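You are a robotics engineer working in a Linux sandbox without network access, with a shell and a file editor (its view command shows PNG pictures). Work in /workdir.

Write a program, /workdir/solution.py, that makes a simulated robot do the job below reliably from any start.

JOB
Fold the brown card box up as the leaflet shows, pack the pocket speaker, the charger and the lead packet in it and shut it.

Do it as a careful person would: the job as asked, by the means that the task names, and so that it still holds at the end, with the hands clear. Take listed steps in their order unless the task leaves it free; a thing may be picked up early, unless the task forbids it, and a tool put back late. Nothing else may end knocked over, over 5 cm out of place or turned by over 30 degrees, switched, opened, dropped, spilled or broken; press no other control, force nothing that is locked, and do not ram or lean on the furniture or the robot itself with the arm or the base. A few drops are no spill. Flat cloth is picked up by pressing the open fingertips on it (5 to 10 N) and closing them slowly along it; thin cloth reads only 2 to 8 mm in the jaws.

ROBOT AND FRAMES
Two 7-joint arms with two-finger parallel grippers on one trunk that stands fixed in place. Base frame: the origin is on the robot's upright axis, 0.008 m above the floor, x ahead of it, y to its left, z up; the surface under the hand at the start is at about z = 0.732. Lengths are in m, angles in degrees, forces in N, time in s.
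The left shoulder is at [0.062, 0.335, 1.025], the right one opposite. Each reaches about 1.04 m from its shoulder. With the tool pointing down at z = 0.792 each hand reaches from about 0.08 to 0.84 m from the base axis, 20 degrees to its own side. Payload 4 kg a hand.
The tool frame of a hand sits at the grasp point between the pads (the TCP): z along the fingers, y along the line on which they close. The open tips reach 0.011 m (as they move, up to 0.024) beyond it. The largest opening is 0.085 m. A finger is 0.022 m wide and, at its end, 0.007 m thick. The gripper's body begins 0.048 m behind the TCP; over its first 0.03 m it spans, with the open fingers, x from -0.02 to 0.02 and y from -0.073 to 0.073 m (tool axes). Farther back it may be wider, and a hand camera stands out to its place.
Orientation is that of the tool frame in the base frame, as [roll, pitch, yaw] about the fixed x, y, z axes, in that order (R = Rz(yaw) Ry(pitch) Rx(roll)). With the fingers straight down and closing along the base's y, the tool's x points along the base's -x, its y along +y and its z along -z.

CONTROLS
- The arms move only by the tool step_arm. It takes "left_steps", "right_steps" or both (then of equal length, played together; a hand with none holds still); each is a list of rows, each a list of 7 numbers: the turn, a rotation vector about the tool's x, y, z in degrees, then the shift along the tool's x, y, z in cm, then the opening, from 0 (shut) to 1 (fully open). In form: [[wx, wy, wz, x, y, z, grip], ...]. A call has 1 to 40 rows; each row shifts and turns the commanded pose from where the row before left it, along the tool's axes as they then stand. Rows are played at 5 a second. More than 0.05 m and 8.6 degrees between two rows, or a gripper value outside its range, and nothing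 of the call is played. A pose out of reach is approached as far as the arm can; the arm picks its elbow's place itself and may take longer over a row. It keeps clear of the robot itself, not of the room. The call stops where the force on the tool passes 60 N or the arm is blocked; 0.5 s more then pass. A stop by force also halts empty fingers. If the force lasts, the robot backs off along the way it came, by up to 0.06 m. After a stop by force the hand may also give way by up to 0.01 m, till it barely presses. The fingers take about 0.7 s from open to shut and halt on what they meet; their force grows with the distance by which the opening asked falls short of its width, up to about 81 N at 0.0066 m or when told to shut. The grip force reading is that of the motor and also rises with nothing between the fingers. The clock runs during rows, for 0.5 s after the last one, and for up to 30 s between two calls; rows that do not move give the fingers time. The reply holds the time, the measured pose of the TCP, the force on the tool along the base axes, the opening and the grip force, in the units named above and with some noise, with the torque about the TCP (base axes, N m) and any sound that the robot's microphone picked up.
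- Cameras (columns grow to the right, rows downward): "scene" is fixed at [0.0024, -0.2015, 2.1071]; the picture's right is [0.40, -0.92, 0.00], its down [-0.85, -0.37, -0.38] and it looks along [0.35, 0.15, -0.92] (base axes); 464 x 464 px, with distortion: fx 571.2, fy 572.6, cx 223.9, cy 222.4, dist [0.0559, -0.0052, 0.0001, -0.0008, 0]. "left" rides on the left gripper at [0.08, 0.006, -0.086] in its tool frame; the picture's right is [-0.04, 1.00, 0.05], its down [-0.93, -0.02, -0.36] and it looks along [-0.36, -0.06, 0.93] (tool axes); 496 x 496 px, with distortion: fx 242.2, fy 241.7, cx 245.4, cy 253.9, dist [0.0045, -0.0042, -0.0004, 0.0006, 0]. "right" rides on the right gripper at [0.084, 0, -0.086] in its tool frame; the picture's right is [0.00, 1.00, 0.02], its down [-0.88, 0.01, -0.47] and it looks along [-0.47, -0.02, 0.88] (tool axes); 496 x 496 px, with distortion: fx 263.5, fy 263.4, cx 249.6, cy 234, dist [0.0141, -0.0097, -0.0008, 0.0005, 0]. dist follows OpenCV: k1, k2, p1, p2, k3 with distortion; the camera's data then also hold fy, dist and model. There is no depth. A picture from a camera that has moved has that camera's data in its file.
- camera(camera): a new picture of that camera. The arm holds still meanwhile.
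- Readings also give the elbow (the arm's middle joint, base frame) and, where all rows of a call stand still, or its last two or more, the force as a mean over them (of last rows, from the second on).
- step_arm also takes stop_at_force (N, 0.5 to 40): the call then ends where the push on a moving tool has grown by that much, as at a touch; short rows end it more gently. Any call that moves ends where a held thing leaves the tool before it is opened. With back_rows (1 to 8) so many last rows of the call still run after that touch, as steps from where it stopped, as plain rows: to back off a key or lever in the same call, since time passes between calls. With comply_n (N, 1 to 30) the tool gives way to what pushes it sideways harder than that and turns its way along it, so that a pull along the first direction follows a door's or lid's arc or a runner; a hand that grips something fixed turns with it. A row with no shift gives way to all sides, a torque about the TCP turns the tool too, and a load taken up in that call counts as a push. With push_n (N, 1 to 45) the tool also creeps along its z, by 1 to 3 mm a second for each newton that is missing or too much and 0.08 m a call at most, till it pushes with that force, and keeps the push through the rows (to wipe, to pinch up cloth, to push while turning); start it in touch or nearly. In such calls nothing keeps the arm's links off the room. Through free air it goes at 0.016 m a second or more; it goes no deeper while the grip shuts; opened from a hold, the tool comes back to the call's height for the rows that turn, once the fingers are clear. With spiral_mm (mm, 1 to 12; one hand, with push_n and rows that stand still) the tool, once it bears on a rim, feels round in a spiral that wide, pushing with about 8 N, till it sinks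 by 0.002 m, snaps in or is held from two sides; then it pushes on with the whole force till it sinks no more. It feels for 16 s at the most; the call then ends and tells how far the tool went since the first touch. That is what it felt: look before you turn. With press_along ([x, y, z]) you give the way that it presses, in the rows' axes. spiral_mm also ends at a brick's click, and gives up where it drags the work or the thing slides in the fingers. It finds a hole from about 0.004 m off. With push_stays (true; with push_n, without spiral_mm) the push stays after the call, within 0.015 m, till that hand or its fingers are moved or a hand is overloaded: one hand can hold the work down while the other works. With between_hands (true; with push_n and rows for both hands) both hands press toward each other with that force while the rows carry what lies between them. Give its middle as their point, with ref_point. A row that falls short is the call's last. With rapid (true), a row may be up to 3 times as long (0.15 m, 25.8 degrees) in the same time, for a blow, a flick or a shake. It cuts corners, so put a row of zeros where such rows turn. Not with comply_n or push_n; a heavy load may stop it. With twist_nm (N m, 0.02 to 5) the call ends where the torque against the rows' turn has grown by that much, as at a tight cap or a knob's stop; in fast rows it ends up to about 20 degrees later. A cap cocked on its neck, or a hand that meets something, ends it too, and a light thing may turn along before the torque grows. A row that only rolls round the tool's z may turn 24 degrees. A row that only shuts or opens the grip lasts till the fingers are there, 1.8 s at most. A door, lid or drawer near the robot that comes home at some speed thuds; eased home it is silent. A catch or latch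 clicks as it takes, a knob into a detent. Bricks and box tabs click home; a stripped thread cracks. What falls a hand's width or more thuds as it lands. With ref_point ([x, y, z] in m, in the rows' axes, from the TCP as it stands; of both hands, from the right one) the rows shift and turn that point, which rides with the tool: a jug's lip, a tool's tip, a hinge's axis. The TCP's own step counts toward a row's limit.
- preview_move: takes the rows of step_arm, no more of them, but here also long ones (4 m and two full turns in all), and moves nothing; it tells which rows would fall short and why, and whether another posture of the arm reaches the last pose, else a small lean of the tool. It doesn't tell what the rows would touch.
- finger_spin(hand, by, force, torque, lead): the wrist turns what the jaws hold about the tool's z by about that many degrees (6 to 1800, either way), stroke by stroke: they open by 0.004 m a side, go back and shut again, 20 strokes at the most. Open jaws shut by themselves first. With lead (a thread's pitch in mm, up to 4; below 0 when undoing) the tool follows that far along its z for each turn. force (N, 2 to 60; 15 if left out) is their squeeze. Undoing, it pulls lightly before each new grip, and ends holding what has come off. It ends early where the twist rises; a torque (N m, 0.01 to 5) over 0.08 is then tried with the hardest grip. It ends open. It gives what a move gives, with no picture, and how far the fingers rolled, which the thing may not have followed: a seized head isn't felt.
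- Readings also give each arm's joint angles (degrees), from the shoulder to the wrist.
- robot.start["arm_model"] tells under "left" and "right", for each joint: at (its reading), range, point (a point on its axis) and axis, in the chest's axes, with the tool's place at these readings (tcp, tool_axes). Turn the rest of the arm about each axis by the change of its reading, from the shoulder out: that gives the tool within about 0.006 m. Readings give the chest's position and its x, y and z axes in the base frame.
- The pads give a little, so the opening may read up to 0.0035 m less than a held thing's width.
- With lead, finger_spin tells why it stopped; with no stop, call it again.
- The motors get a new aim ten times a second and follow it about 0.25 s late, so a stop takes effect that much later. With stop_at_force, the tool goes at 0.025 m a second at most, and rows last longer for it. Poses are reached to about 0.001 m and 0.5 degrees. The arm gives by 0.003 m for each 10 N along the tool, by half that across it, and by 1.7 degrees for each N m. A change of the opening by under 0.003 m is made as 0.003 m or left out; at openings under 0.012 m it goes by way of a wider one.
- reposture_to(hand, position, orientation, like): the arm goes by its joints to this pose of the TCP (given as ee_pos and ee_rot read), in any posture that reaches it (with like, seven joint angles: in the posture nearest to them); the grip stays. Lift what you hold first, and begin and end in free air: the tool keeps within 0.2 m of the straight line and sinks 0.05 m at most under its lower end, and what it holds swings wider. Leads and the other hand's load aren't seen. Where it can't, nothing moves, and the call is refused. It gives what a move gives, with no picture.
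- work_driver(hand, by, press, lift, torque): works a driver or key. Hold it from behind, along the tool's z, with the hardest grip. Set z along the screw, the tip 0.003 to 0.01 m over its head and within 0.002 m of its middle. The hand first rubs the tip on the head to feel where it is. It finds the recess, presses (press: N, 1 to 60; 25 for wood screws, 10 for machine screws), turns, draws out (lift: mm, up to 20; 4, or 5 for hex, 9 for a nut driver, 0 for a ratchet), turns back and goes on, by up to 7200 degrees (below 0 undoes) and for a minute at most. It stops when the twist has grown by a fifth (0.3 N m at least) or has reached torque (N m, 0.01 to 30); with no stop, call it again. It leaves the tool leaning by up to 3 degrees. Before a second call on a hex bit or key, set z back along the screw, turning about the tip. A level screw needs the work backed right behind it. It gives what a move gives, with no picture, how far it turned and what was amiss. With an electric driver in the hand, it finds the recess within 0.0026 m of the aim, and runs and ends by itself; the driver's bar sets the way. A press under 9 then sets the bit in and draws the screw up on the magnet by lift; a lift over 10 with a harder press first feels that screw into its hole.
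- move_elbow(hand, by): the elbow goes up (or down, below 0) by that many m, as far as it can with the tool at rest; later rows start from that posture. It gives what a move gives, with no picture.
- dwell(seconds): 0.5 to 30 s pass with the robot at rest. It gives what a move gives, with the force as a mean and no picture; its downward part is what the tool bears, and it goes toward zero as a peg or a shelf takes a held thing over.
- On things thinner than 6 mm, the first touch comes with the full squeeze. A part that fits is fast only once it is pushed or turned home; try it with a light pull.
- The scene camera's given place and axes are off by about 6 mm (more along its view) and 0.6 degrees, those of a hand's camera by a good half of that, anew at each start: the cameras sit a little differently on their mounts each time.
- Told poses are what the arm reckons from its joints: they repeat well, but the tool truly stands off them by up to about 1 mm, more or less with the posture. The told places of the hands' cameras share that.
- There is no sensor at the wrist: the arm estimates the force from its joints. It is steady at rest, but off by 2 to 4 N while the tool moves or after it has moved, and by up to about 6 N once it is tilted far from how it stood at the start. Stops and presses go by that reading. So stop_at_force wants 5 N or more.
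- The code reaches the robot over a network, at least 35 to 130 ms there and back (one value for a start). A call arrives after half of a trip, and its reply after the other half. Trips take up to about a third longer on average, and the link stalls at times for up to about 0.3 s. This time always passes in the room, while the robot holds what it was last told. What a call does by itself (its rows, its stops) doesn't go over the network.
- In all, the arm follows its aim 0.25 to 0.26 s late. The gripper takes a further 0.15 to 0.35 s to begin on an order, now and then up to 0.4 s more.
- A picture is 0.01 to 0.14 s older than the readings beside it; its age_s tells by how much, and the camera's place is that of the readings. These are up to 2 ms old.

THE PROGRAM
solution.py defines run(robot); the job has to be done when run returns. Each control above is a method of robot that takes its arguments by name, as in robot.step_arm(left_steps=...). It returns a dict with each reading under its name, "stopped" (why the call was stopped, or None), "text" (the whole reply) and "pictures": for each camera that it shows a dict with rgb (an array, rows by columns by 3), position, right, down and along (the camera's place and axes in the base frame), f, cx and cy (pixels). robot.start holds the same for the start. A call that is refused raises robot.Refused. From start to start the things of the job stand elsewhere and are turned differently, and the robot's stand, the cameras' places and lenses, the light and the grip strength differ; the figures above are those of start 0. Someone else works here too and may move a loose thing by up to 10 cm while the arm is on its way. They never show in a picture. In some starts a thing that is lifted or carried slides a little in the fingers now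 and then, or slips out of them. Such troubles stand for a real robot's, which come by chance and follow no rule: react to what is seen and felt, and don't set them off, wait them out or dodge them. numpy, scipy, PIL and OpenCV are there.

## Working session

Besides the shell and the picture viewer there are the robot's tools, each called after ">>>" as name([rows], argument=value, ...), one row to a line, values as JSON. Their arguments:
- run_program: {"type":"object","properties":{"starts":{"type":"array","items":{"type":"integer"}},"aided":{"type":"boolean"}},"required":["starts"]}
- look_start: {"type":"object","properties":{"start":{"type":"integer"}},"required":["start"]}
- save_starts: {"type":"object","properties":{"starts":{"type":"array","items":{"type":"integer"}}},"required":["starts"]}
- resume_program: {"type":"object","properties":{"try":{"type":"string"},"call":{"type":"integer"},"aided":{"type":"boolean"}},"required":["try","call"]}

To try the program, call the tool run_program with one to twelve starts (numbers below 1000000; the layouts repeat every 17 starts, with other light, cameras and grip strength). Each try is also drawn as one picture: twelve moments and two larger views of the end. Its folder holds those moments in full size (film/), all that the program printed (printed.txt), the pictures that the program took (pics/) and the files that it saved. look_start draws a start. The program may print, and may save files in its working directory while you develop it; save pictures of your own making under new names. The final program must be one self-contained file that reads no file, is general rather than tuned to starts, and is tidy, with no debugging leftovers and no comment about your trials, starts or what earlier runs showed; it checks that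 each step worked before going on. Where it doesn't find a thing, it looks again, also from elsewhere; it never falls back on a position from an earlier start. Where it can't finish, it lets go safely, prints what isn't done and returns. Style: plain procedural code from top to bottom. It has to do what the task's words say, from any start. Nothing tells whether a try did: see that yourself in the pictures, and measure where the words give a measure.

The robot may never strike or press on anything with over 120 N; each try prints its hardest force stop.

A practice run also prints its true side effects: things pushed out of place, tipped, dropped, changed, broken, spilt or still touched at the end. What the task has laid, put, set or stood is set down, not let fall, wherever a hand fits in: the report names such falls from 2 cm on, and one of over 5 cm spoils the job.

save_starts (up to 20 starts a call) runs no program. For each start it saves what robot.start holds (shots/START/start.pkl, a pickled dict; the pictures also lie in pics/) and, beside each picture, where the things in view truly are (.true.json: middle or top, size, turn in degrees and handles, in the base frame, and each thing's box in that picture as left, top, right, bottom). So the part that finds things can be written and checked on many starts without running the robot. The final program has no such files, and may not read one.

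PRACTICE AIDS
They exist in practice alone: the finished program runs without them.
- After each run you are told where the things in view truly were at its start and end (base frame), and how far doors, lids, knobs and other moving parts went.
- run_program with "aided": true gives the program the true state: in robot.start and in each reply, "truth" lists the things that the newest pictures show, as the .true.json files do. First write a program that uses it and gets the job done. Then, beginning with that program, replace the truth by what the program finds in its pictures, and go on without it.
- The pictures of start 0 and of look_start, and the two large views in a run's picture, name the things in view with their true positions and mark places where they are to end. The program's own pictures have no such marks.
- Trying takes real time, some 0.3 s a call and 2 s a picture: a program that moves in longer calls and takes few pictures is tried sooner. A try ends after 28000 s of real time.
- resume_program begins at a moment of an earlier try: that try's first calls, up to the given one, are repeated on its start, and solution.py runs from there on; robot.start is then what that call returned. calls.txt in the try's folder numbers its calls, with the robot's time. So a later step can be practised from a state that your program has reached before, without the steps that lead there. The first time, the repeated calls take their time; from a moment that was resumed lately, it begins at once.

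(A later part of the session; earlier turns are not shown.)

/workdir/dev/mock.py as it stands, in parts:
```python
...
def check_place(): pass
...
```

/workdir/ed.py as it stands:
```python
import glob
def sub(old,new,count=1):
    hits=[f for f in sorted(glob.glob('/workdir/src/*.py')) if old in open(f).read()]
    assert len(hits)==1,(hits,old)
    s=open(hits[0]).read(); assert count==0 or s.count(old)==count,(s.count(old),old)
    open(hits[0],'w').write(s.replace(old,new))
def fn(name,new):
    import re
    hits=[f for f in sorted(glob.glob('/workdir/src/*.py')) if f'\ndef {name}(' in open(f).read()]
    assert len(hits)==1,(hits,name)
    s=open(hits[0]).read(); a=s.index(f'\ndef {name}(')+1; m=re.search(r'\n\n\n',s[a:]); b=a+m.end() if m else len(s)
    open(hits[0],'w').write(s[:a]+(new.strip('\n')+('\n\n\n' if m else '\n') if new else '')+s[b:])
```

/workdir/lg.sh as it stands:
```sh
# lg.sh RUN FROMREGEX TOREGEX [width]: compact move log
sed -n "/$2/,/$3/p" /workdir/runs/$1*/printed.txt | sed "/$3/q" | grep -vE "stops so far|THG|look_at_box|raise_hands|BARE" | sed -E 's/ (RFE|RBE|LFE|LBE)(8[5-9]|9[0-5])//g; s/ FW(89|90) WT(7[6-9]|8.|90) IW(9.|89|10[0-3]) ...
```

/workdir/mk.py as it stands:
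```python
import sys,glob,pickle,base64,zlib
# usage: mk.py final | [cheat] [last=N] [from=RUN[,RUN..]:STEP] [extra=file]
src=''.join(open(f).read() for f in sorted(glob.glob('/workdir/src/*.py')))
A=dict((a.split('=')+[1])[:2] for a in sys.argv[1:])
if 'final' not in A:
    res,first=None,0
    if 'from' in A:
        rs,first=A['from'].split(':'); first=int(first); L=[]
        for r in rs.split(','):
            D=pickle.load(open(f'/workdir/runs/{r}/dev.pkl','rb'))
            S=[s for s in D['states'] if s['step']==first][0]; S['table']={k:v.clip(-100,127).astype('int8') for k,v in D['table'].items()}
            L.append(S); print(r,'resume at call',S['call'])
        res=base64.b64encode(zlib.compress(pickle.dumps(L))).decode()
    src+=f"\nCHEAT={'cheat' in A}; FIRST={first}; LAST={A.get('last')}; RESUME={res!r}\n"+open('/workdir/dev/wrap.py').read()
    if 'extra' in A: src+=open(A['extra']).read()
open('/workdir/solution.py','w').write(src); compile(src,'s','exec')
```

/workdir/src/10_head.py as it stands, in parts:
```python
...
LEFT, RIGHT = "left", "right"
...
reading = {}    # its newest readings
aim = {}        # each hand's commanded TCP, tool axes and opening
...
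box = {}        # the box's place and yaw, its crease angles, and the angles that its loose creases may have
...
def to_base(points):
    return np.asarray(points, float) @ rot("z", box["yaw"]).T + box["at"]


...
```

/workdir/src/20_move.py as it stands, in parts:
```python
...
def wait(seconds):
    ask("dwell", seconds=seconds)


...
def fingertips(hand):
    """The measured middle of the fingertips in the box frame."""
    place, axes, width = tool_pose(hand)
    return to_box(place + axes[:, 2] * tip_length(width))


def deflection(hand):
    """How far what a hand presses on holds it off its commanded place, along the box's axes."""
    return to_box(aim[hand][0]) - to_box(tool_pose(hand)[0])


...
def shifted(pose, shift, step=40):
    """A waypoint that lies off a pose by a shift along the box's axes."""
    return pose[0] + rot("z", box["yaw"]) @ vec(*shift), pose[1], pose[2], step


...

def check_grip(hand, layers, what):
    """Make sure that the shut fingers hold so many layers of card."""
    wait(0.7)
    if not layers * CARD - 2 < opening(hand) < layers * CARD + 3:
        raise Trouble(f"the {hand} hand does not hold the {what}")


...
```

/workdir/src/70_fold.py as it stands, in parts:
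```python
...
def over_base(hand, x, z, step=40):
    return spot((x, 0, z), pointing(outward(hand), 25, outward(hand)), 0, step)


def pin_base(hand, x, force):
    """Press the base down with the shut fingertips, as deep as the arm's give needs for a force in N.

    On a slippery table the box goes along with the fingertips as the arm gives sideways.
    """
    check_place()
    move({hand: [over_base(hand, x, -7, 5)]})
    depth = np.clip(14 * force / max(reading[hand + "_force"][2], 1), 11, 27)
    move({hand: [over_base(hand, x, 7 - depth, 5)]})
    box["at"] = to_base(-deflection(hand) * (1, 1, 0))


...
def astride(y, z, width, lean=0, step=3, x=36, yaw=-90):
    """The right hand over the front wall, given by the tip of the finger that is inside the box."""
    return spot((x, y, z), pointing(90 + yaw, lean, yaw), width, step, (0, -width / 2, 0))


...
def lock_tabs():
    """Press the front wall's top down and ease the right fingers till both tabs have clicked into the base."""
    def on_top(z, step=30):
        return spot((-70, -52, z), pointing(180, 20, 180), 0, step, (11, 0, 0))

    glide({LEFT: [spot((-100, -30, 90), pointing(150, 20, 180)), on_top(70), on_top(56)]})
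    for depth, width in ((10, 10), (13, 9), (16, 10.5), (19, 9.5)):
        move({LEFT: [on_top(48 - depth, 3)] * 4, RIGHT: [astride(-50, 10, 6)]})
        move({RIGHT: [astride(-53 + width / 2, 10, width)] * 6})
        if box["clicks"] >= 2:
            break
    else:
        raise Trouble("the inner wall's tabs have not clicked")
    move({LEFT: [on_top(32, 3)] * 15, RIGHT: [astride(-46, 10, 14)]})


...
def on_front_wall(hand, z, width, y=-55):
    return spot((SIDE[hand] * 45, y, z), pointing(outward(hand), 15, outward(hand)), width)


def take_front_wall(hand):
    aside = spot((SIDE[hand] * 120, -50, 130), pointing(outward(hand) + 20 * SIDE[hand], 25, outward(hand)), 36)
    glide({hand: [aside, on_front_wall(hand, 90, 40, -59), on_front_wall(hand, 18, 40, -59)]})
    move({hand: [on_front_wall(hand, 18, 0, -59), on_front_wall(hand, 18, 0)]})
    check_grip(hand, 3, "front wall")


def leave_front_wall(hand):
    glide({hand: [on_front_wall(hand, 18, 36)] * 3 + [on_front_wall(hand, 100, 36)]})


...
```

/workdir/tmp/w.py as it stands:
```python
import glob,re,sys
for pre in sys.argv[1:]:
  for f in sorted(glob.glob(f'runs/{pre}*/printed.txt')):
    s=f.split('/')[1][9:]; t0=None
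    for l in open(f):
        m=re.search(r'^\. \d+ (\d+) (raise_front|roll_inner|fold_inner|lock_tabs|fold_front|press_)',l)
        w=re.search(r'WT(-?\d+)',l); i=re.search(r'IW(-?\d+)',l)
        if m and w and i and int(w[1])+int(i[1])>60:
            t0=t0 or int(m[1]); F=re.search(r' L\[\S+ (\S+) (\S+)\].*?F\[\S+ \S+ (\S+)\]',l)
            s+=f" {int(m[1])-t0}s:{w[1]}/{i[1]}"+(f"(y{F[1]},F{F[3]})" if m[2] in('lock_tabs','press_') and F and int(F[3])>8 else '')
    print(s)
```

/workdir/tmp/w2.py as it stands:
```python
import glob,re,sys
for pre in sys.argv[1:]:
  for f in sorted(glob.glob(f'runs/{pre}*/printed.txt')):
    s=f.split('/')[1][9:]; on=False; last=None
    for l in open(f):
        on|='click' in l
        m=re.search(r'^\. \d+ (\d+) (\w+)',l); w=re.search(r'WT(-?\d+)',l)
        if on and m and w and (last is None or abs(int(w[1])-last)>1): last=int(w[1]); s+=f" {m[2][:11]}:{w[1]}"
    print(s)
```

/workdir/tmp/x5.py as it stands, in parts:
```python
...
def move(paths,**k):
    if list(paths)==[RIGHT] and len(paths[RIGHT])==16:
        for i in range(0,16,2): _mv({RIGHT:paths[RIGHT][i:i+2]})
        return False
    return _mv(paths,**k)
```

```bash
cd /workdir && PYTHONPATH=. python3 - <<'E'
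from ed import *
sub('''def check_grip(hand''','''def bear_down(hand, force):
    """Aim a hand that presses down as much deeper as the arm's give needs for a force in N."""
    more = deflection(hand)[2] * (force / max(reading[hand + "_force"][2], 1) - 1)
    move({hand: [shifted(aim[hand], (0, 0, np.clip(more, -13, 3)), 5)]})


def check_grip(hand''')
fn('pin_base','''def pin_base(hand, x, force):
    """Press the base down with the shut fingertips.

    On a slippery table the box goes along with them as the arm gives sideways.
    """
    check_place()
    move({hand: [over_base(hand, x, -7, 5)]})
    bear_down(hand, force)
    box["at"] = to_base(-deflection(hand) * (1, 1, 0))
''')
sub('''    move({LEFT: [on_top(32, 3)] * 15, RIGHT: [astride(-46, 10, 14)]})
''','''    move({LEFT: [on_top(32, 3)] * 4, RIGHT: [astride(-46, 10, 14)]})
    bear_down(LEFT, 41)
    wait(7)
''')
sub('''    check_grip(hand, 3, "front wall")


def leave''','''    check_grip(hand, 3, "front wall")
    move({hand: [on_front_wall(hand, 13, 0)]})


def leave''')
sub('''on_front_wall(hand, 18, 36)] * 3''','''on_front_wall(hand, 16, 36)] * 3''')
E
python3 mk.py from=067_start82,067_start91:6 last=8
```

```text
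067_start82 resume at call 174
067_start91 resume at call 173
```

>>> resume_program(try="067_start82", call=174, aided=true)

```text
start 82: the program ran to its end; ended at 509 s after 91 calls; force stops 0; side effects: none; picture: runs/069_start82/film.png
truly, at the start (base frame, m): brown card box middle [0.548, -0.146, 0.742], turned -83.0 degrees; pocket speaker middle [0.374, 0.043, 0.75], turned 81.0 degrees; brown card box inside top [0.55, -0.145, 0.743], turned -83.0 degrees; charger middle [0.539, 0.088, 0.75], turned 34.0 degrees; lead packet middle [0.424, -0.332, 0.749], turned 0.0 degrees; brown card box left side middle [0.535, -0.037, 0.742], turned to 0.0 degrees (shut 90.0, open 0.0); brown card box left back ear middle [0.613, -0.028, 0.742], turned to 0.0 degrees (shut 90.0, open 0.0); brown card box left front ear middle [0.454, -0.047, 0.742], turned to -0.0 degrees (shut 90.0, open 0.0); brown card box right front ear middle [0.479, -0.263, 0.742], turned to -0.0 degrees (shut 90.0, open 0.0); brown card box left lid wing middle [0.691, -0.03, 0.742], turned to 0.0 degrees (shut 90.0, open 0.0); brown card box right side middle [0.561, -0.254, 0.742], turned to 0.0 degrees (shut 90.0, open 0.0); brown card box wall top middle [0.443, -0.158, 0.742], turned to -0.0 degrees (shut 90.0, open 0.0); brown card box inner wall middle [0.418, -0.161, 0.742], turned to 0.0 degrees (shut 90.0, open 0.0); brown card box front wall middle [0.469, -0.155, 0.742], turned to -0.0 degrees (shut 90.0, open 0.0); brown card box back wall middle [0.627, -0.136, 0.742], turned to -0.0 degrees (shut 90.0, open 0.0); brown card box right back ear middle [0.639, -0.245, 0.742], turned to 0.0 degrees (shut 90.0, open 0.0)
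truly, at the end (base frame, m): brown card box middle [0.474, -0.009, 0.742], turned -88.0 degrees; pocket speaker middle [0.446, 0.231, 0.75], turned 81.0 degrees; brown card box inside top [0.476, -0.009, 0.743], turned -88.0 degrees; charger middle [0.566, 0.214, 0.75], turned 37.0 degrees; lead packet middle [0.424, -0.332, 0.749], turned 0.0 degrees; brown card box left lid wing middle [0.609, 0.076, 0.801], turned to 92.9 degrees (shut 90.0, open 0.0); brown card box right side middle [0.477, -0.096, 0.764], turned to 89.2 degrees (shut 90.0, open 0.0); brown card box right lid wing middle [0.614, -0.087, 0.801], turned to 91.5 degrees (shut 90.0, open 0.0); brown card box left side middle [0.471, 0.077, 0.764], turned to 89.2 degrees (shut 90.0, open 0.0); brown card box left back ear middle [0.526, 0.054, 0.764], turned to 88.6 degrees (shut 90.0, open 0.0); brown card box right back ear middle [0.529, -0.069, 0.764], turned to 90.5 degrees (shut 90.0, open 0.0); brown card box wall top middle [0.42, -0.011, 0.787], turned to 86.1 degrees (shut 90.0, open 0.0); brown card box lid middle [0.617, -0.005, 0.786], turned to 0.5 degrees (shut 90.0, open 0.0); brown card box lid flap middle [0.66, -0.004, 0.827], turned to 68.1 degrees (shut 90.0, open 0.0); brown card box inner wall middle [0.424, -0.011, 0.765], turned to 93.0 degrees (shut 90.0, open 0.0); brown card box back wall middle [0.551, -0.007, 0.752], turned to 26.8 degrees (shut 90.0, open 0.0)
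truly, parts that move: brown card box left side turns from 90 (shut) to 0 (open) degrees: 0 at the start, 0 to 134.6 on the way, 89.2 at the end; brown card box left back ear turns from 90 (shut) to 0 (open) degrees: 0 at the start, -0.8 to 151.3 on the way, 88.6 at the end; brown card box left front ear turns from 90 (shut) to 0 (open) degrees: -0 at the start, -0.9 to 153.6 on the way, 89.6 at the end; brown card box right front ear turns from 90 (shut) to 0 (open) degrees: -0 at the start, -2.2 to 153.9 on the way, 89.6 at the end; brown card box left lid wing turns from 90 (shut) to 0 (open) degrees: 0 at the start, -0.4 to 158.1 on the way, 92.9 at the end; brown card box right side turns from 90 (shut) to 0 (open) degrees: 0 at the start, 0 to 135.4 on the way, 89.2 at the end; brown card box wall top turns from 90 (shut) to 0 (open) degrees: -0 at the start, -0 to 90.9 on the way, 86.1 at the end; brown card box inner wall turns from 90 (shut) to 0 (open) degrees: 0 at the start, -2.7 to 109.4 on the way, 93 at the end
```

>>> resume_program(try="067_start91", call=173, aided=true)

```text
start 91: the program ran to its end; ended at 508 s after 91 calls; force stops 0; side effects: none; picture: runs/070_start91/film.png
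truly, at the start (base frame, m): brown card box middle [0.461, 0.165, 0.738], turned -43.0 degrees; pocket speaker middle [0.535, 0.434, 0.746], turned -28.0 degrees; brown card box inside top [0.462, 0.166, 0.739], turned -43.0 degrees; charger middle [0.47, -0.052, 0.746], turned -33.0 degrees; lead packet middle [0.374, 0.472, 0.746], turned -14.0 degrees; brown card box inner wall middle [0.371, 0.07, 0.738], turned to 0.0 degrees (shut 90.0, open 0.0); brown card box wall top middle [0.389, 0.088, 0.738], turned to -0.0 degrees (shut 90.0, open 0.0); brown card box front wall middle [0.407, 0.107, 0.738], turned to -0.0 degrees (shut 90.0, open 0.0); brown card box right front ear middle [0.484, 0.031, 0.738], turned to -0.0 degrees (shut 90.0, open 0.0); brown card box left front ear middle [0.326, 0.18, 0.738], turned to -0.0 degrees (shut 90.0, open 0.0); brown card box right side middle [0.541, 0.09, 0.738], turned to 0.0 degrees (shut 90.0, open 0.0); brown card box left side middle [0.382, 0.24, 0.738], turned to 0.0 degrees (shut 90.0, open 0.0); brown card box left lid wing middle [0.497, 0.345, 0.738], turned to 0.0 degrees (shut 90.0, open 0.0); brown card box back wall middle [0.516, 0.222, 0.738], turned to -0.0 degrees (shut 90.0, open 0.0); brown card box right back ear middle [0.594, 0.147, 0.738], turned to 0.0 degrees (shut 90.0, open 0.0); brown card box left back ear middle [0.436, 0.297, 0.738], turned to 0.0 degrees (shut 90.0, open 0.0)
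truly, at the end (base frame, m): brown card box middle [0.455, 0.199, 0.738], turned -86.0 degrees; pocket speaker middle [0.607, 0.459, 0.746], turned -26.0 degrees; brown card box inside top [0.457, 0.199, 0.74], turned -86.0 degrees; charger middle [0.51, -0.085, 0.746], turned -33.0 degrees; lead packet middle [0.374, 0.472, 0.746], turned -14.0 degrees; brown card box left lid wing middle [0.586, 0.29, 0.799], turned to 89.4 degrees (shut 90.0, open 0.0); brown card box right side middle [0.461, 0.112, 0.761], turned to 89.2 degrees (shut 90.0, open 0.0); brown card box right lid wing middle [0.597, 0.127, 0.799], turned to 90.1 degrees (shut 90.0, open 0.0); brown card box left side middle [0.449, 0.286, 0.761], turned to 89.2 degrees (shut 90.0, open 0.0); brown card box left back ear middle [0.505, 0.264, 0.761], turned to 88.3 degrees (shut 90.0, open 0.0); brown card box right back ear middle [0.513, 0.141, 0.761], turned to 89.4 degrees (shut 90.0, open 0.0); brown card box wall top middle [0.402, 0.195, 0.783], turned to 84.8 degrees (shut 90.0, open 0.0); brown card box lid flap middle [0.64, 0.212, 0.826], turned to 67.7 degrees (shut 90.0, open 0.0); brown card box lid middle [0.597, 0.209, 0.784], turned to 0.6 degrees (shut 90.0, open 0.0); brown card box inner wall middle [0.406, 0.196, 0.761], turned to 94.2 degrees (shut 90.0, open 0.0); brown card box back wall middle [0.532, 0.204, 0.749], turned to 28.0 degrees (shut 90.0, open 0.0)
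truly, parts that move: brown card box inner wall turns from 90 (shut) to 0 (open) degrees: 0 at the start, -6.2 to 110.2 on the way, 94.2 at the end; brown card box wall top turns from 90 (shut) to 0 (open) degrees: -0 at the start, -0 to 89.7 on the way, 84.8 at the end; brown card box front wall turns from 90 (shut) to 0 (open) degrees: -0 at the start, -0.1 to 90.7 on the way, 89.4 at the end; brown card box right front ear turns from 90 (shut) to 0 (open) degrees: -0 at the start, -0.8 to 155.2 on the way, 89.6 at the end; brown card box left front ear turns from 90 (shut) to 0 (open) degrees: -0 at the start, -1.7 to 155.6 on the way, 89.6 at the end; brown card box right side turns from 90 (shut) to 0 (open) degrees: 0 at the start, 0 to 134.6 on the way, 89.2 at the end; brown card box left side turns from 90 (shut) to 0 (open) degrees: 0 at the start, 0 to 135.1 on the way, 89.2 at the end; brown card box left lid wing turns from 90 (shut) to 0 (open) degrees: 0 at the start, -0.3 to 152.4 on the way, 89.4 at the end
```

```bash
cd /workdir && sed -i 's/press_/bear_/g' tmp/w.py; python3 tmp/w.py 069 070 | cut -c60-; python3 tmp/w2.py 069 070; ./lg.sh 070_start91 'take_front' 'END' 260 | sed 's/FW[0-9]* //;s/RS[0-9]* RFE.*LW[0-9]*//' | cut -c1-170 | head -11
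```

```text
4 35s:71/109 39s:71/109 42s:71/109 45s:74/106(y-51,F21) 47s:81/99(y-50,F19) 48s:84/95(y-50,F31) 49s:88/91(y-50,F41) 59s:90/89
7 35s:70/110 39s:70/110 42s:70/110 44s:70/110(y-52,F29) 46s:82/97(y-52,F26) 47s:87/92(y-51,F38) 48s:89/90(y-51,F43) 59s:90/89
82 lock_tabs:81 lock_tabs:84 bear_down:88 fold_front_:90 raise_back_:88 leave_front:86
91 lock_tabs:82 lock_tabs:87 bear_down:89 take_front_:87 leave_front:85
249 476 take:1333 R[44 -59 18] e[0 0 0] F[1 1 0] w38.8/0 | BW81 LID8 RW90 LW90 err[-0.4 -7.1 1.1 0.2] t1
250 477 take:1334 R[45 -56 18] e[0 1 0] F[0 -2 0] w9.6/51 | BW86 LID4 RW90 LW90 err[-0.1 -2.2 1.1 0.2] t1
252 479 take:1336 R[44 -55 18] e[0 0 -5] F[3 -2 6] w9.6/52 | BW87 LID2 RW90 LW90 err[-1.0 -1.1 1.1 0.2] t1
253 482 fold:1419 L[-25 56 160] e[0 1 0] F[1 1 0] w2.8/46 | BW85 LID6 FLA-2 RW90 LW90 err[-2.0 -0.0 1.1 0.2] t1
255 488 fold:1423 L[-26 196 35] e[1 0 0] F[0 1 1] w2.8/46 | BW10 FLA117 RW90 LW90 err[-2.0 -0.0 0.1 0.2]
257 498 fold:1425 L[-26 112 144] e[1 1 0] F[2 3 0] w2.8/46 | BW62 LID4 FLA64 RW90 LW90 err[-1.0 -0.1 0.1 0.2]
259 503 fold:1427 L[-25 101 181] e[0 1 -1] F[2 1 1] w30.0/0 | BW28 LID4 FLA68 RW90 LW90 err[-0.9 0.9 0.1 0.2]
260 505 leave:1340 R[46 -55 100] e[-1 0 0] F[0 1 0] w36.0/0 | BW28 LID1 FLA68 RW90 LW89 err[-1.0 -0.1 0.1 0.2]
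LOC 264 [0.93] 456 199 274 err[-0.1 -1.0 0.1 0.2] t0 BW29/28 FLA68/68 RW89/90 LW93/89 0.2s
The box is folded, packed and shut.
END 264 t=508 BW28 LID1 FLA68 RW90 LW89 err[-0.1 -1.0 0.1 0.2]
```

```bash
cd /workdir && python3 mk.py && wc -l solution.py src/* && python3 -c "import ast;ast.parse(open('solution.py').read())" && cat mk.py && ls
```

```text
  1640 solution.py
   151 src/10_head.py
   199 src/20_move.py
   203 src/30_see.py
   214 src/40_table.py
   130 src/50_survey.py
   145 src/60_things.py
   474 src/70_fold.py
    38 src/90_run.py
  3194 total
import sys,glob,pickle,base64,zlib
# usage: mk.py final | [cheat] [last=N] [from=RUN[,RUN..]:STEP] [extra=file]
src=''.join(open(f).read() for f in sorted(glob.glob('/workdir/src/*.py')))
A=dict((a.split('=')+[1])[:2] for a in sys.argv[1:])
if 'final' not in A:
    res,first=None,0
    if 'from' in A:
        rs,first=A['from'].split(':'); first=int(first); L=[]
        for r in rs.split(','):
            D=pickle.load(open(f'/workdir/runs/{r}/dev.pkl','rb'))
            S=[s for s in D['states'] if s['step']==first][0]; S['table']={k:v.clip(-100,127).astype('int8') for k,v in D['table'].items()}
            L.append(S); print(r,'resume at call',S['call'])
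        res=base64.b64encode(zlib.compress(pickle.dumps(L))).decode()
    src+=f"\nCHEAT={'cheat' in A}; FIRST={first}; LAST={A.get('last')}; RESUME={res!r}\n"+open('/workdir/dev/wrap.py').read()
    if 'extra' in A: src+=open(A['extra']).read()
open('/workdir/solution.py','w').write(src); compile(src,'s','exec')
dev
ed.py
geo.py
last.sh
lg.sh
log.sh
mk.py
mont.py
pics
runs
shots
solution.py
src
start0
tmp
vis.py
```

>>> run_program(starts=[102,104,106,107,109,110,112,113,114,115,116,118])

```text
start 102: the program ran to its end; ended at 621 s after 346 calls; force stops 0; side effects: none; picture: runs/071_start102/film.png
truly, at the start (base frame, m): brown card box middle [0.373, 0.158, 0.734], turned -114.0 degrees; pocket speaker middle [0.613, 0.419, 0.742], turned 80.0 degrees; brown card box inside top [0.375, 0.158, 0.735], turned -114.0 degrees; charger middle [0.446, 0.357, 0.743], turned 79.0 degrees; lead packet middle [0.393, -0.126, 0.741], turned 163.0 degrees; brown card box right back ear middle [0.401, 0.027, 0.734], turned to 0.0 degrees (shut 90.0, open 0.0); brown card box right side middle [0.329, 0.058, 0.734], turned to 0.0 degrees (shut 90.0, open 0.0); brown card box right lid wing middle [0.476, 0.006, 0.734], turned to 0.0 degrees (shut 90.0, open 0.0); brown card box back wall middle [0.446, 0.126, 0.734], turned to -0.0 degrees (shut 90.0, open 0.0); brown card box right front ear middle [0.254, 0.091, 0.734], turned to -0.0 degrees (shut 90.0, open 0.0); brown card box lid middle [0.514, 0.097, 0.734], turned to -0.0 degrees (shut 90.0, open 0.0); brown card box front wall middle [0.3, 0.19, 0.734], turned to -0.0 degrees (shut 90.0, open 0.0); brown card box lid flap middle [0.577, 0.069, 0.734], turned to 0.0 degrees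 (shut 90.0, open 0.0); brown card box wall top middle [0.277, 0.2, 0.734], turned to -0.0 degrees (shut 90.0, open 0.0); brown card box inner wall middle [0.253, 0.211, 0.734], turned to -0.0 degrees (shut 90.0, open 0.0); brown card box left back ear middle [0.489, 0.227, 0.734], turned to 0.0 degrees (shut 90.0, open 0.0)
truly, at the end (base frame, m): brown card box middle [0.421, 0.18, 0.734], turned -97.0 degrees; pocket speaker middle [0.431, 0.221, 0.745], turned 43.0 degrees; brown card box inside top [0.422, 0.18, 0.735], turned -97.0 degrees; charger middle [0.44, 0.409, 0.743], turned 83.0 degrees; lead packet middle [0.393, -0.126, 0.741], turned 163.0 degrees; brown card box left side middle [0.431, 0.266, 0.756], turned to 89.6 degrees (shut 90.0, open 0.0); brown card box left lid wing middle [0.566, 0.245, 0.794], turned to 90.0 degrees (shut 90.0, open 0.0); brown card box left back ear middle [0.481, 0.234, 0.756], turned to 88.7 degrees (shut 90.0, open 0.0); brown card box wall top middle [0.368, 0.186, 0.779], turned to 86.2 degrees (shut 90.0, open 0.0); brown card box inner wall middle [0.371, 0.185, 0.757], turned to 92.9 degrees (shut 90.0, open 0.0); brown card box front wall middle [0.364, 0.186, 0.756], turned to 89.4 degrees (shut 90.0, open 0.0); brown card box back wall middle [0.497, 0.171, 0.744], turned to 27.6 degrees (shut 90.0, open 0.0); brown card box lid middle [0.562, 0.163, 0.779], turned to 0.4 degrees (shut 90.0, open 0.0); brown card box lid flap middle [0.605, 0.158, 0.821], turned to 67.8 degrees (shut 90.0, open 0.0); brown card box right back ear middle [0.467, 0.113, 0.756], turned to 89.2 degrees (shut 90.0, open 0.0); brown card box right side middle [0.411, 0.094, 0.756], turned to 89.5 degrees (shut 90.0, open 0.0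)
truly, parts that move: brown card box right back ear turns from 90 (shut) to 0 (open) degrees: 0 at the start, -2.1 to 152.5 on the way, 89.2 at the end; brown card box right side turns from 90 (shut) to 0 (open) degrees: 0 at the start, 0 to 135.4 on the way, 89.5 at the end; brown card box right lid wing turns from 90 (shut) to 0 (open) degrees: 0 at the start, 0 to 156.9 on the way, 92 at the end; brown card box back wall turns from 90 (shut) to 0 (open) degrees: -0 at the start, -0.9 to 87.6 on the way, 27.6 at the end; brown card box right front ear turns from 90 (shut) to 0 (open) degrees: -0 at the start, -2.1 to 153 on the way, 89.6 at the end; brown card box lid turns from 90 (shut) to 0 (open) degrees: -0 at the start, -0 to 9.2 on the way, 0.4 at the end; brown card box front wall turns from 90 (shut) to 0 (open) degrees: -0 at the start, -0 to 90.6 on the way, 89.4 at the end; brown card box lid flap turns from 90 (shut) to 0 (open) degrees: 0 at the start, -1.4 to 117.3 on the way, 67.8 at the end

start 104: the program ran to its end; ended at 728 s after 404 calls; force stops 0; side effects: none; picture: runs/071_start104/film.png
truly, at the start (base frame, m): brown card box middle [0.522, -0.073, 0.739], turned -73.0 degrees; pocket speaker middle [0.576, -0.282, 0.747], turned 86.0 degrees; brown card box inside top [0.523, -0.072, 0.74], turned -73.0 degrees; charger middle [0.408, 0.163, 0.747], turned 19.0 degrees; lead packet middle [0.563, 0.164, 0.746], turned 63.0 degrees; brown card box right front ear middle [0.476, -0.201, 0.739], turned to -0.0 degrees (shut 90.0, open 0.0); brown card box right side middle [0.554, -0.177, 0.739], turned to 0.0 degrees (shut 90.0, open 0.0); brown card box right back ear middle [0.629, -0.154, 0.739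], turned to 0.0 degrees (shut 90.0, open 0.0); leaflet middle [0.743, -0.426, 0.87], turned -95.0 degrees; brown card box front wall middle [0.446, -0.096, 0.739], turned to -0.0 degrees (shut 90.0, open 0.0); brown card box wall top middle [0.421, -0.104, 0.739], turned to -0.0 degrees (shut 90.0, open 0.0); brown card box inner wall middle [0.397, -0.111, 0.739], turned to 0.0 degrees (shut 90.0, open 0.0); brown card box back wall middle [0.597, -0.049, 0.739], turned to -0.0 degrees (shut 90.0, open 0.0); brown card box right lid wing middle [0.699, -0.121, 0.739], turned to 0.0 degrees (shut 90.0, open 0.0); brown card box left back ear middle [0.565, 0.054, 0.739], turned to 0.0 degrees (shut 90.0, open 0.0); brown card box left side middle [0.489, 0.031, 0.739], turned to 0.0 degrees (shut 90.0, open 0.0)
truly, at the end (base frame, m): brown card box inside top [0.496, 0.038, 0.74], turned -86.0 degrees; brown card box right lid wing middle [0.504, -0.043, 0.769], turned to 91.0 degrees (shut 90.0, open 0.0); brown card box left lid wing middle [0.492, 0.12, 0.769], turned to 91.4 degrees (shut 90.0, open 0.0); brown card box right side middle [0.5, -0.048, 0.761], turned to 89.6 degrees (shut 90.0, open 0.0); brown card box left side middle [0.488, 0.124, 0.761], turned to 90.4 degrees (shut 90.0, open 0.0); brown card box lid middle [0.501, 0.039, 0.785], turned to 91.2 degrees (shut 90.0, open 0.0); brown card box wall top middle [0.441, 0.034, 0.784], turned to 88.1 degrees (shut 90.0, open 0.0); brown card box back wall middle [0.552, 0.043, 0.761], turned to 87.0 degrees (shut 90.0, open 0.0); brown card box lid flap middle [0.449, 0.035, 0.769], turned to 88.0 degrees (shut 90.0, open 0.0); brown card box inner wall middle [0.444, 0.035, 0.762], turned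 to 91.0 degrees (shut 90.0, open 0.0); brown card box front wall middle [0.437, 0.034, 0.761], turned to 89.3 degrees (shut 90.0, open 0.0); leaflet middle [0.743, -0.426, 0.87], turned -95.0 degrees
truly, parts that move: brown card box right front ear turns from 90 (shut) to 0 (open) degrees: -0 at the start, -0.8 to 153.5 on the way, 89.6 at the end; brown card box right side turns from 90 (shut) to 0 (open) degrees: 0 at the start, 0 to 134.6 on the way, 89.6 at the end; brown card box right back ear turns from 90 (shut) to 0 (open) degrees: 0 at the start, -0.8 to 151.9 on the way, 89.3 at the end; brown card box front wall turns from 90 (shut) to 0 (open) degrees: -0 at the start, -0 to 90.7 on the way, 89.3 at the end; brown card box wall top turns from 90 (shut) to 0 (open) degrees: -0 at the start, -0 to 93.8 on the way, 88.1 at the end; brown card box inner wall turns from 90 (shut) to 0 (open) degrees: 0 at the start, -1.6 to 123.7 on the way, 91 at the end; brown card box back wall turns from 90 (shut) to 0 (open) degrees: -0 at the start, -0.4 to 90.5 on the way, 87 at the end; brown card box right lid wing turns from 90 (shut) to 0 (open) degrees: 0 at the start, 0 to 154.9 on the way, 91 at the end

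start 106: the program ran to its end; ended at 677 s after 381 calls; force stops 0; side effects: none; picture: runs/071_start106/film.png
truly, at the start (base frame, m): brown card box middle [0.455, -0.12, 0.75], turned -90.0 degrees; pocket speaker middle [0.477, -0.316, 0.759], turned 159.0 degrees; brown card box inside top [0.456, -0.12, 0.752], turned -90.0 degrees; charger middle [0.417, 0.074, 0.759], turned -78.0 degrees; lead packet middle [0.46, 0.143, 0.758], turned 138.0 degrees; brown card box left back ear middle [0.533, -0.011, 0.75], turned to 0.0 degrees (shut 90.0, open 0.0); brown card box left side middle [0.455, -0.011, 0.75], turned to 0.0 degrees (shut 90.0, open 0.0); brown card box left lid wing middle [0.611, -0.022, 0.75], turned to 0.0 degrees (shut 90.0, open 0.0); brown card box right side middle [0.455, -0.229, 0.75], turned to 0.0 degrees (shut 90.0, open 0.0); brown card box right back ear middle [0.533, -0.229, 0.75], turned to 0.0 degrees (shut 90.0, open 0.0); brown card box right front ear middle [0.373, -0.229, 0.75], turned to -0.0 degrees (shut 90.0, open 0.0); brown card box left front ear middle [0.373, -0.011, 0.75], turned to -0.0 degrees (shut 90.0, open 0.0); brown card box right lid wing middle [0.61, -0.218, 0.75], turned to 0.0 degrees (shut 90.0, open 0.0); brown card box back wall middle [0.534, -0.12, 0.75], turned to -0.0 degrees (shut 90.0, open 0.0); brown card box front wall middle [0.375, -0.12, 0.75], turned to -0.0 degrees (shut 90.0, open 0.0); brown card box lid middle [0.608, -0.12, 0.75], turned to -0.0 degrees (shut 90.0, open 0.0)
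truly, at the end (base frame, m): brown card box right lid wing middle [0.497, -0.105, 0.781], turned to 88.9 degrees (shut 90.0, open 0.0); brown card box left lid wing middle [0.485, 0.059, 0.781], turned to 91.0 degrees (shut 90.0, open 0.0); brown card box right side middle [0.493, -0.109, 0.773], turned to 89.5 degrees (shut 90.0, open 0.0); brown card box left side middle [0.481, 0.064, 0.773], turned to 89.5 degrees (shut 90.0, open 0.0); brown card box lid middle [0.494, -0.022, 0.797], turned to 90.8 degrees (shut 90.0, open 0.0); brown card box wall top middle [0.433, -0.027, 0.796], turned to 82.3 degrees (shut 90.0, open 0.0); brown card box back wall middle [0.544, -0.019, 0.773], turned to 87.0 degrees (shut 90.0, open 0.0); brown card box lid flap middle [0.442, -0.026, 0.781], turned to 88.3 degrees (shut 90.0, open 0.0); brown card box inner wall middle [0.437, -0.026, 0.774], turned to 96.7 degrees (shut 90.0, open 0.0); brown card box front wall middle [0.43, -0.027, 0.773], turned to 89.4 degrees (shut 90.0, open 0.0); leaflet middle [0.595, -0.553, 0.881], turned -100.0 degrees
truly, parts that move: brown card box left back ear turns from 90 (shut) to 0 (open) degrees: 0 at the start, -1.3 to 152 on the way, 89.3 at the end; brown card box left side turns from 90 (shut) to 0 (open) degrees: 0 at the start, 0 to 134.9 on the way, 89.5 at the end; brown card box left lid wing turns from 90 (shut) to 0 (open) degrees: 0 at the start, -0.3 to 155 on the way, 91 at the end; brown card box right side turns from 90 (shut) to 0 (open) degrees: 0 at the start, 0 to 135.1 on the way, 89.5 at the end; brown card box right back ear turns from 90 (shut) to 0 (open) degrees: 0 at the start, -1.6 to 153.9 on the way, 89.3 at the end; brown card box right front ear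 turns from 90 (shut) to 0 (open) degrees: -0 at the start, -1.6 to 153.1 on the way, 89.6 at the end; brown card box left front ear turns from 90 (shut) to 0 (open) degrees: -0 at the start, -1.3 to 154.3 on the way, 89.6 at the end; brown card box right lid wing turns from 90 (shut) to 0 (open) degrees: 0 at the start, 0 to 151.5 on the way, 88.9 at the end

start 107: the program ran to its end; ended at 737 s after 395 calls; force stops 0; side effects: none; picture: runs/071_start107/film.png
truly, at the start (base frame, m): brown card box middle [0.541, -0.096, 0.735], turned 100.0 degrees; pocket speaker middle [0.643, 0.076, 0.743], turned 144.0 degrees; brown card box inside top [0.54, -0.096, 0.736], turned 100.0 degrees; charger middle [0.464, 0.148, 0.743], turned -159.0 degrees; lead packet middle [0.326, -0.302, 0.743], turned -171.0 degrees; brown card box left back ear middle [0.483, -0.217, 0.735], turned to 0.0 degrees (shut 90.0, open 0.0); brown card box right back ear middle [0.445, -0.002, 0.735], turned to 0.0 degrees (shut 90.0, open 0.0); brown card box left lid wing middle [0.405, -0.219, 0.735], turned to 0.0 degrees (shut 90.0, open 0.0); brown card box right side middle [0.522, 0.012, 0.735], turned to 0.0 degrees (shut 90.0, open 0.0); brown card box left side middle [0.56, -0.203, 0.735], turned to 0.0 degrees (shut 90.0, open 0.0); brown card box right lid wing middle [0.371, -0.026, 0.735], turned to 0.0 degrees (shut 90.0, open 0.0); brown card box right front ear middle [0.603, 0.026, 0.735], turned to -0.0 degrees (shut 90.0, open 0.0); brown card box back wall middle [0.463, -0.109, 0.735], turned to -0.0 degrees (shut 90.0, open 0.0); leaflet middle [0.539, -0.53, 0.866], turned -86.0 degrees; brown card box lid middle [0.39, -0.122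, 0.735], turned to -0.0 degrees (shut 90.0, open 0.0); brown card box left front ear middle [0.641, -0.189, 0.735], turned to -0.0 degrees (shut 90.0, open 0.0)
truly, at the end (base frame, m): brown card box left lid wing middle [0.483, 0.109, 0.765], turned to 89.3 degrees (shut 90.0, open 0.0); brown card box right lid wing middle [0.479, -0.055, 0.765], turned to 90.4 degrees (shut 90.0, open 0.0); brown card box left side middle [0.479, 0.114, 0.758], turned to 89.7 degrees (shut 90.0, open 0.0); brown card box right side middle [0.474, -0.06, 0.758], turned to 89.6 degrees (shut 90.0, open 0.0); brown card box lid middle [0.484, 0.027, 0.781], turned to 92.0 degrees (shut 90.0, open 0.0); brown card box wall top middle [0.423, 0.028, 0.78], turned to 86.3 degrees (shut 90.0, open 0.0); brown card box back wall middle [0.534, 0.026, 0.758], turned to 87.1 degrees (shut 90.0, open 0.0); brown card box lid flap middle [0.431, 0.028, 0.763], turned to 87.4 degrees (shut 90.0, open 0.0); brown card box inner wall middle [0.427, 0.028, 0.758], turned to 92.7 degrees (shut 90.0, open 0.0); brown card box front wall middle [0.42, 0.028, 0.758], turned to 89.3 degrees (shut 90.0, open 0.0)
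truly, parts that move: brown card box left back ear turns from 90 (shut) to 0 (open) degrees: 0 at the start, -1.7 to 151.1 on the way, 89.4 at the end; brown card box right back ear turns from 90 (shut) to 0 (open) degrees: 0 at the start, -1.7 to 154 on the way, 89.3 at the end; brown card box left lid wing turns from 90 (shut) to 0 (open) degrees: 0 at the start, -0.1 to 152.1 on the way, 89.3 at the end; brown card box right side turns from 90 (shut) to 0 (open) degrees: 0 at the start, 0 to 135.2 on the way, 89.6 at the end; brown card box left side turns from 90 (shut) to 0 (open) degrees: 0 at the start, 0 to 135.2 on the way, 89.7 at the end; brown card box right lid wing turns from 90 (shut) to 0 (open) degrees: 0 at the start, 0 to 153.9 on the way, 90.4 at the end; brown card box right front ear turns from 90 (shut) to 0 (open) degrees: -0 at the start, -1.8 to 154.6 on the way, 89.6 at the end; brown card box back wall turns from 90 (shut) to 0 (open) degrees: -0 at the start, -0.4 to 90.5 on the way, 87.1 at the end

start 109: the program ran to its end; ended at 444 s after 205 calls; force stops 0; side effects: none; picture: runs/071_start109/film.png
truly, at the start (base frame, m): brown card box middle [0.416, 0.137, 0.734], turned 104.0 degrees; pocket speaker middle [0.462, -0.221, 0.743], turned 131.0 degrees; brown card box inside top [0.414, 0.136, 0.735], turned 104.0 degrees; lead packet middle [0.462, 0.435, 0.741], turned 6.0 degrees; leaflet middle [0.658, -0.208, 0.865], turned -88.0 degrees; brown card box right front ear middle [0.469, 0.262, 0.734], turned to -0.0 degrees (shut 90.0, open 0.0); brown card box right side middle [0.389, 0.243, 0.734], turned to 0.0 degrees (shut 90.0, open 0.0); brown card box right back ear middle [0.313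, 0.224, 0.734], turned to 0.0 degrees (shut 90.0, open 0.0); brown card box inner wall middle [0.542, 0.168, 0.734], turned to -0.0 degrees (shut 90.0, open 0.0); brown card box wall top middle [0.518, 0.162, 0.734], turned to -0.0 degrees (shut 90.0, open 0.0); brown card box front wall middle [0.492, 0.156, 0.734], turned to -0.0 degrees (shut 90.0, open 0.0); wash basket middle [0.667, -0.64, 0.772], turned -85.0 degrees; brown card box left side middle [0.442, 0.031, 0.734], turned to -0.0 degrees (shut 90.0, open 0.0); brown card box left back ear middle [0.365, 0.012, 0.734], turned to 0.0 degrees (shut 90.0, open 0.0); brown card box right lid wing middle [0.241, 0.195, 0.734], turned to 0.0 degrees (shut 90.0, open 0.0)
truly, at the end (base frame, m): brown card box middle [0.439, 0.242, 0.734], turned -101.0 degrees; pocket speaker middle [0.462, -0.221, 0.743], turned 131.0 degrees; brown card box inside top [0.44, 0.242, 0.735], turned -101.0 degrees; charger middle [0.319, 0.468, 0.742], turned -130.0 degrees; lead packet middle [0.463, 0.485, 0.741], turned 6.0 degrees; brown card box right side middle [0.421, 0.153, 0.756], turned to 79.2 degrees (shut 90.0, open 0.0); brown card box left side middle [0.459, 0.343, 0.749], turned to 43.7 degrees (shut 90.0, open 0.0); brown card box right back ear middle [0.498, 0.137, 0.756], turned to -1.4 degrees (shut 90.0, open 0.0); brown card box right front ear middle [0.341, 0.168, 0.756], turned to -1.3 degrees (shut 90.0, open 0.0); brown card box left front ear middle [0.378, 0.359, 0.749], turned to 0.0 degrees (shut 90.0, open 0.0); brown card box left back ear middle [0.536, 0.328, 0.749], turned to 0.0 degrees (shut 90.0, open 0.0); brown card box back wall middle [0.517, 0.227, 0.734], turned to 0.0 degrees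 (shut 90.0, open 0.0); brown card box front wall middle [0.361, 0.257, 0.734], turned to 0.0 degrees (shut 90.0, open 0.0); brown card box wall top middle [0.336, 0.262, 0.734], turned to -0.0 degrees (shut 90.0, open 0.0); brown card box inner wall middle [0.311, 0.267, 0.734], turned to -0.0 degrees (shut 90.0, open 0.0); brown card box lid middle [0.589, 0.213, 0.734], turned to -0.0 degrees (shut 90.0, open 0.0)
truly, parts that move: brown card box right front ear turns from 90 (shut) to 0 (open) degrees: -0 at the start, -1.5 to 0.1 on the way, -1.3 at the end; brown card box right side turns from 90 (shut) to 0 (open) degrees: 0 at the start, 0 to 135 on the way, 79.2 at the end; brown card box right back ear turns from 90 (shut) to 0 (open) degrees: 0 at the start, -1.5 to 0 on the way, -1.4 at the end; brown card box inner wall turns from 90 (shut) to 0 (open) degrees: -0 at the start, -0 to -0 on the way, -0 at the end; brown card box wall top turns from 90 (shut) to 0 (open) degrees: -0 at the start, -0 to -0 on the way, -0 at the end; brown card box front wall turns from 90 (shut) to 0 (open) degrees: -0 at the start, -0 to -0 on the way, 0 at the end; brown card box left side turns from 90 (shut) to 0 (open) degrees: -0 at the start, -0 to 77.9 on the way, 43.7 at the end; brown card box left back ear turns from 90 (shut) to 0 (open) degrees: 0 at the start, 0 to 0 on the way, 0 at the end

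start 110: the program ran to its end; ended at 669 s after 361 calls; force stops 0; side effects: none; picture: runs/071_start110/film.png
truly, at the start (base frame, m): brown card box middle [0.632, 0.032, 0.747], turned -98.0 degrees; pocket speaker middle [0.669, -0.266, 0.757], turned 41.0 degrees; brown card box inside top [0.634, 0.032, 0.749], turned -98.0 degrees; charger middle [0.601, 0.291, 0.755], turned -102.0 degrees; lead packet middle [0.738, 0.21, 0.754], turned -112.0 degrees; brown card box left front ear middle [0.565, 0.151, 0.747], turned to -0.0 degrees (shut 90.0, open 0.0); brown card box left side middle [0.646, 0.141, 0.747], turned to 0.0 degrees (shut 90.0, open 0.0); brown card box right front ear middle [0.537, -0.065, 0.747], turned to -0.0 degrees (shut 90.0, open 0.0); brown card box left back ear middle [0.724, 0.13, 0.747], turned to 0.0 degrees (shut 90.0, open 0.0); brown card box inner wall middle [0.503, 0.049, 0.747], turned to 0.0 degrees (shut 90.0, open 0.0); brown card box wall top middle [0.528, 0.046, 0.747], turned to -0.0 degrees (shut 90.0, open 0.0); brown card box front wall middle [0.553, 0.043, 0.747], turned to -0.0 degrees (shut 90.0, open 0.0); brown card box right side middle [0.618, -0.076, 0.747], turned to 0.0 degrees (shut 90.0, open 0.0); brown card box left lid wing middle [0.799, 0.109, 0.747], turned to 0.0 degrees (shut 90.0, open 0.0); brown card box back wall middle [0.711, 0.022, 0.747], turned to -0.0 degrees (shut 90.0, open 0.0); brown card box right back ear middle [0.696, -0.086, 0.747], turned to 0.0 degrees (shut 90.0, open 0.0)
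truly, at the end (base frame, m): brown card box middle [0.55, 0.028, 0.747], turned -79.0 degrees; brown card box inside top [0.552, 0.028, 0.749], turned -79.0 degrees; brown card box right lid wing middle [0.57, -0.052, 0.776], turned to 90.2 degrees (shut 90.0, open 0.0); brown card box right side middle [0.567, -0.057, 0.77], turned to 89.7 degrees (shut 90.0, open 0.0); brown card box left lid wing middle [0.539, 0.109, 0.776], turned to 90.0 degrees (shut 90.0, open 0.0); brown card box left back ear middle [0.591, 0.098, 0.77], turned to 89.4 degrees (shut 90.0, open 0.0); brown card box left side middle [0.534, 0.113, 0.77], turned to 89.9 degrees (shut 90.0, open 0.0); brown card box lid middle [0.557, 0.029, 0.792], turned to 93.0 degrees (shut 90.0, open 0.0); brown card box wall top middle [0.497, 0.017, 0.792], turned to 90.3 degrees (shut 90.0, open 0.0); brown card box back wall middle [0.607, 0.039, 0.77], turned to 87.2 degrees (shut 90.0, open 0.0); brown card box lid flap middle [0.506, 0.019, 0.774], turned to 86.5 degrees (shut 90.0, open 0.0); brown card box inner wall middle [0.501, 0.018, 0.77], turned to 88.8 degrees (shut 90.0, open 0.0); brown card box front wall middle [0.494, 0.017, 0.77], turned to 89.3 degrees (shut 90.0, open 0.0); leaflet middle [0.845, -0.4, 0.878], turned -94.0 degrees
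truly, parts that move: brown card box left front ear turns from 90 (shut) to 0 (open) degrees: -0 at the start, -2.6 to 153.9 on the way, 89.6 at the end; brown card box left side turns from 90 (shut) to 0 (open) degrees: 0 at the start, 0 to 135.6 on the way, 89.9 at the end; brown card box right front ear turns from 90 (shut) to 0 (open) degrees: -0 at the start, -2.3 to 154.1 on the way, 89.6 at the end; brown card box left back ear turns from 90 (shut) to 0 (open) degrees: 0 at the start, -2.5 to 152 on the way, 89.4 at the end; brown card box inner wall turns from 90 (shut) to 0 (open) degrees: 0 at the start, -5.4 to 105.4 on the way, 88.8 at the end; brown card box wall top turns from 90 (shut) to 0 (open) degrees: -0 at the start, -0 to 93.9 on the way, 90.3 at the end; brown card box front wall turns from 90 (shut) to 0 (open) degrees: -0 at the start, -0 to 90.7 on the way, 89.3 at the end; brown card box right side turns from 90 (shut) to 0 (open) degrees: 0 at the start, 0 to 135.5 on the way, 89.7 at the end

start 112: the program ran to its end; ended at 815 s after 437 calls; force stops 0; side effects: none; picture: runs/071_start112/film.png
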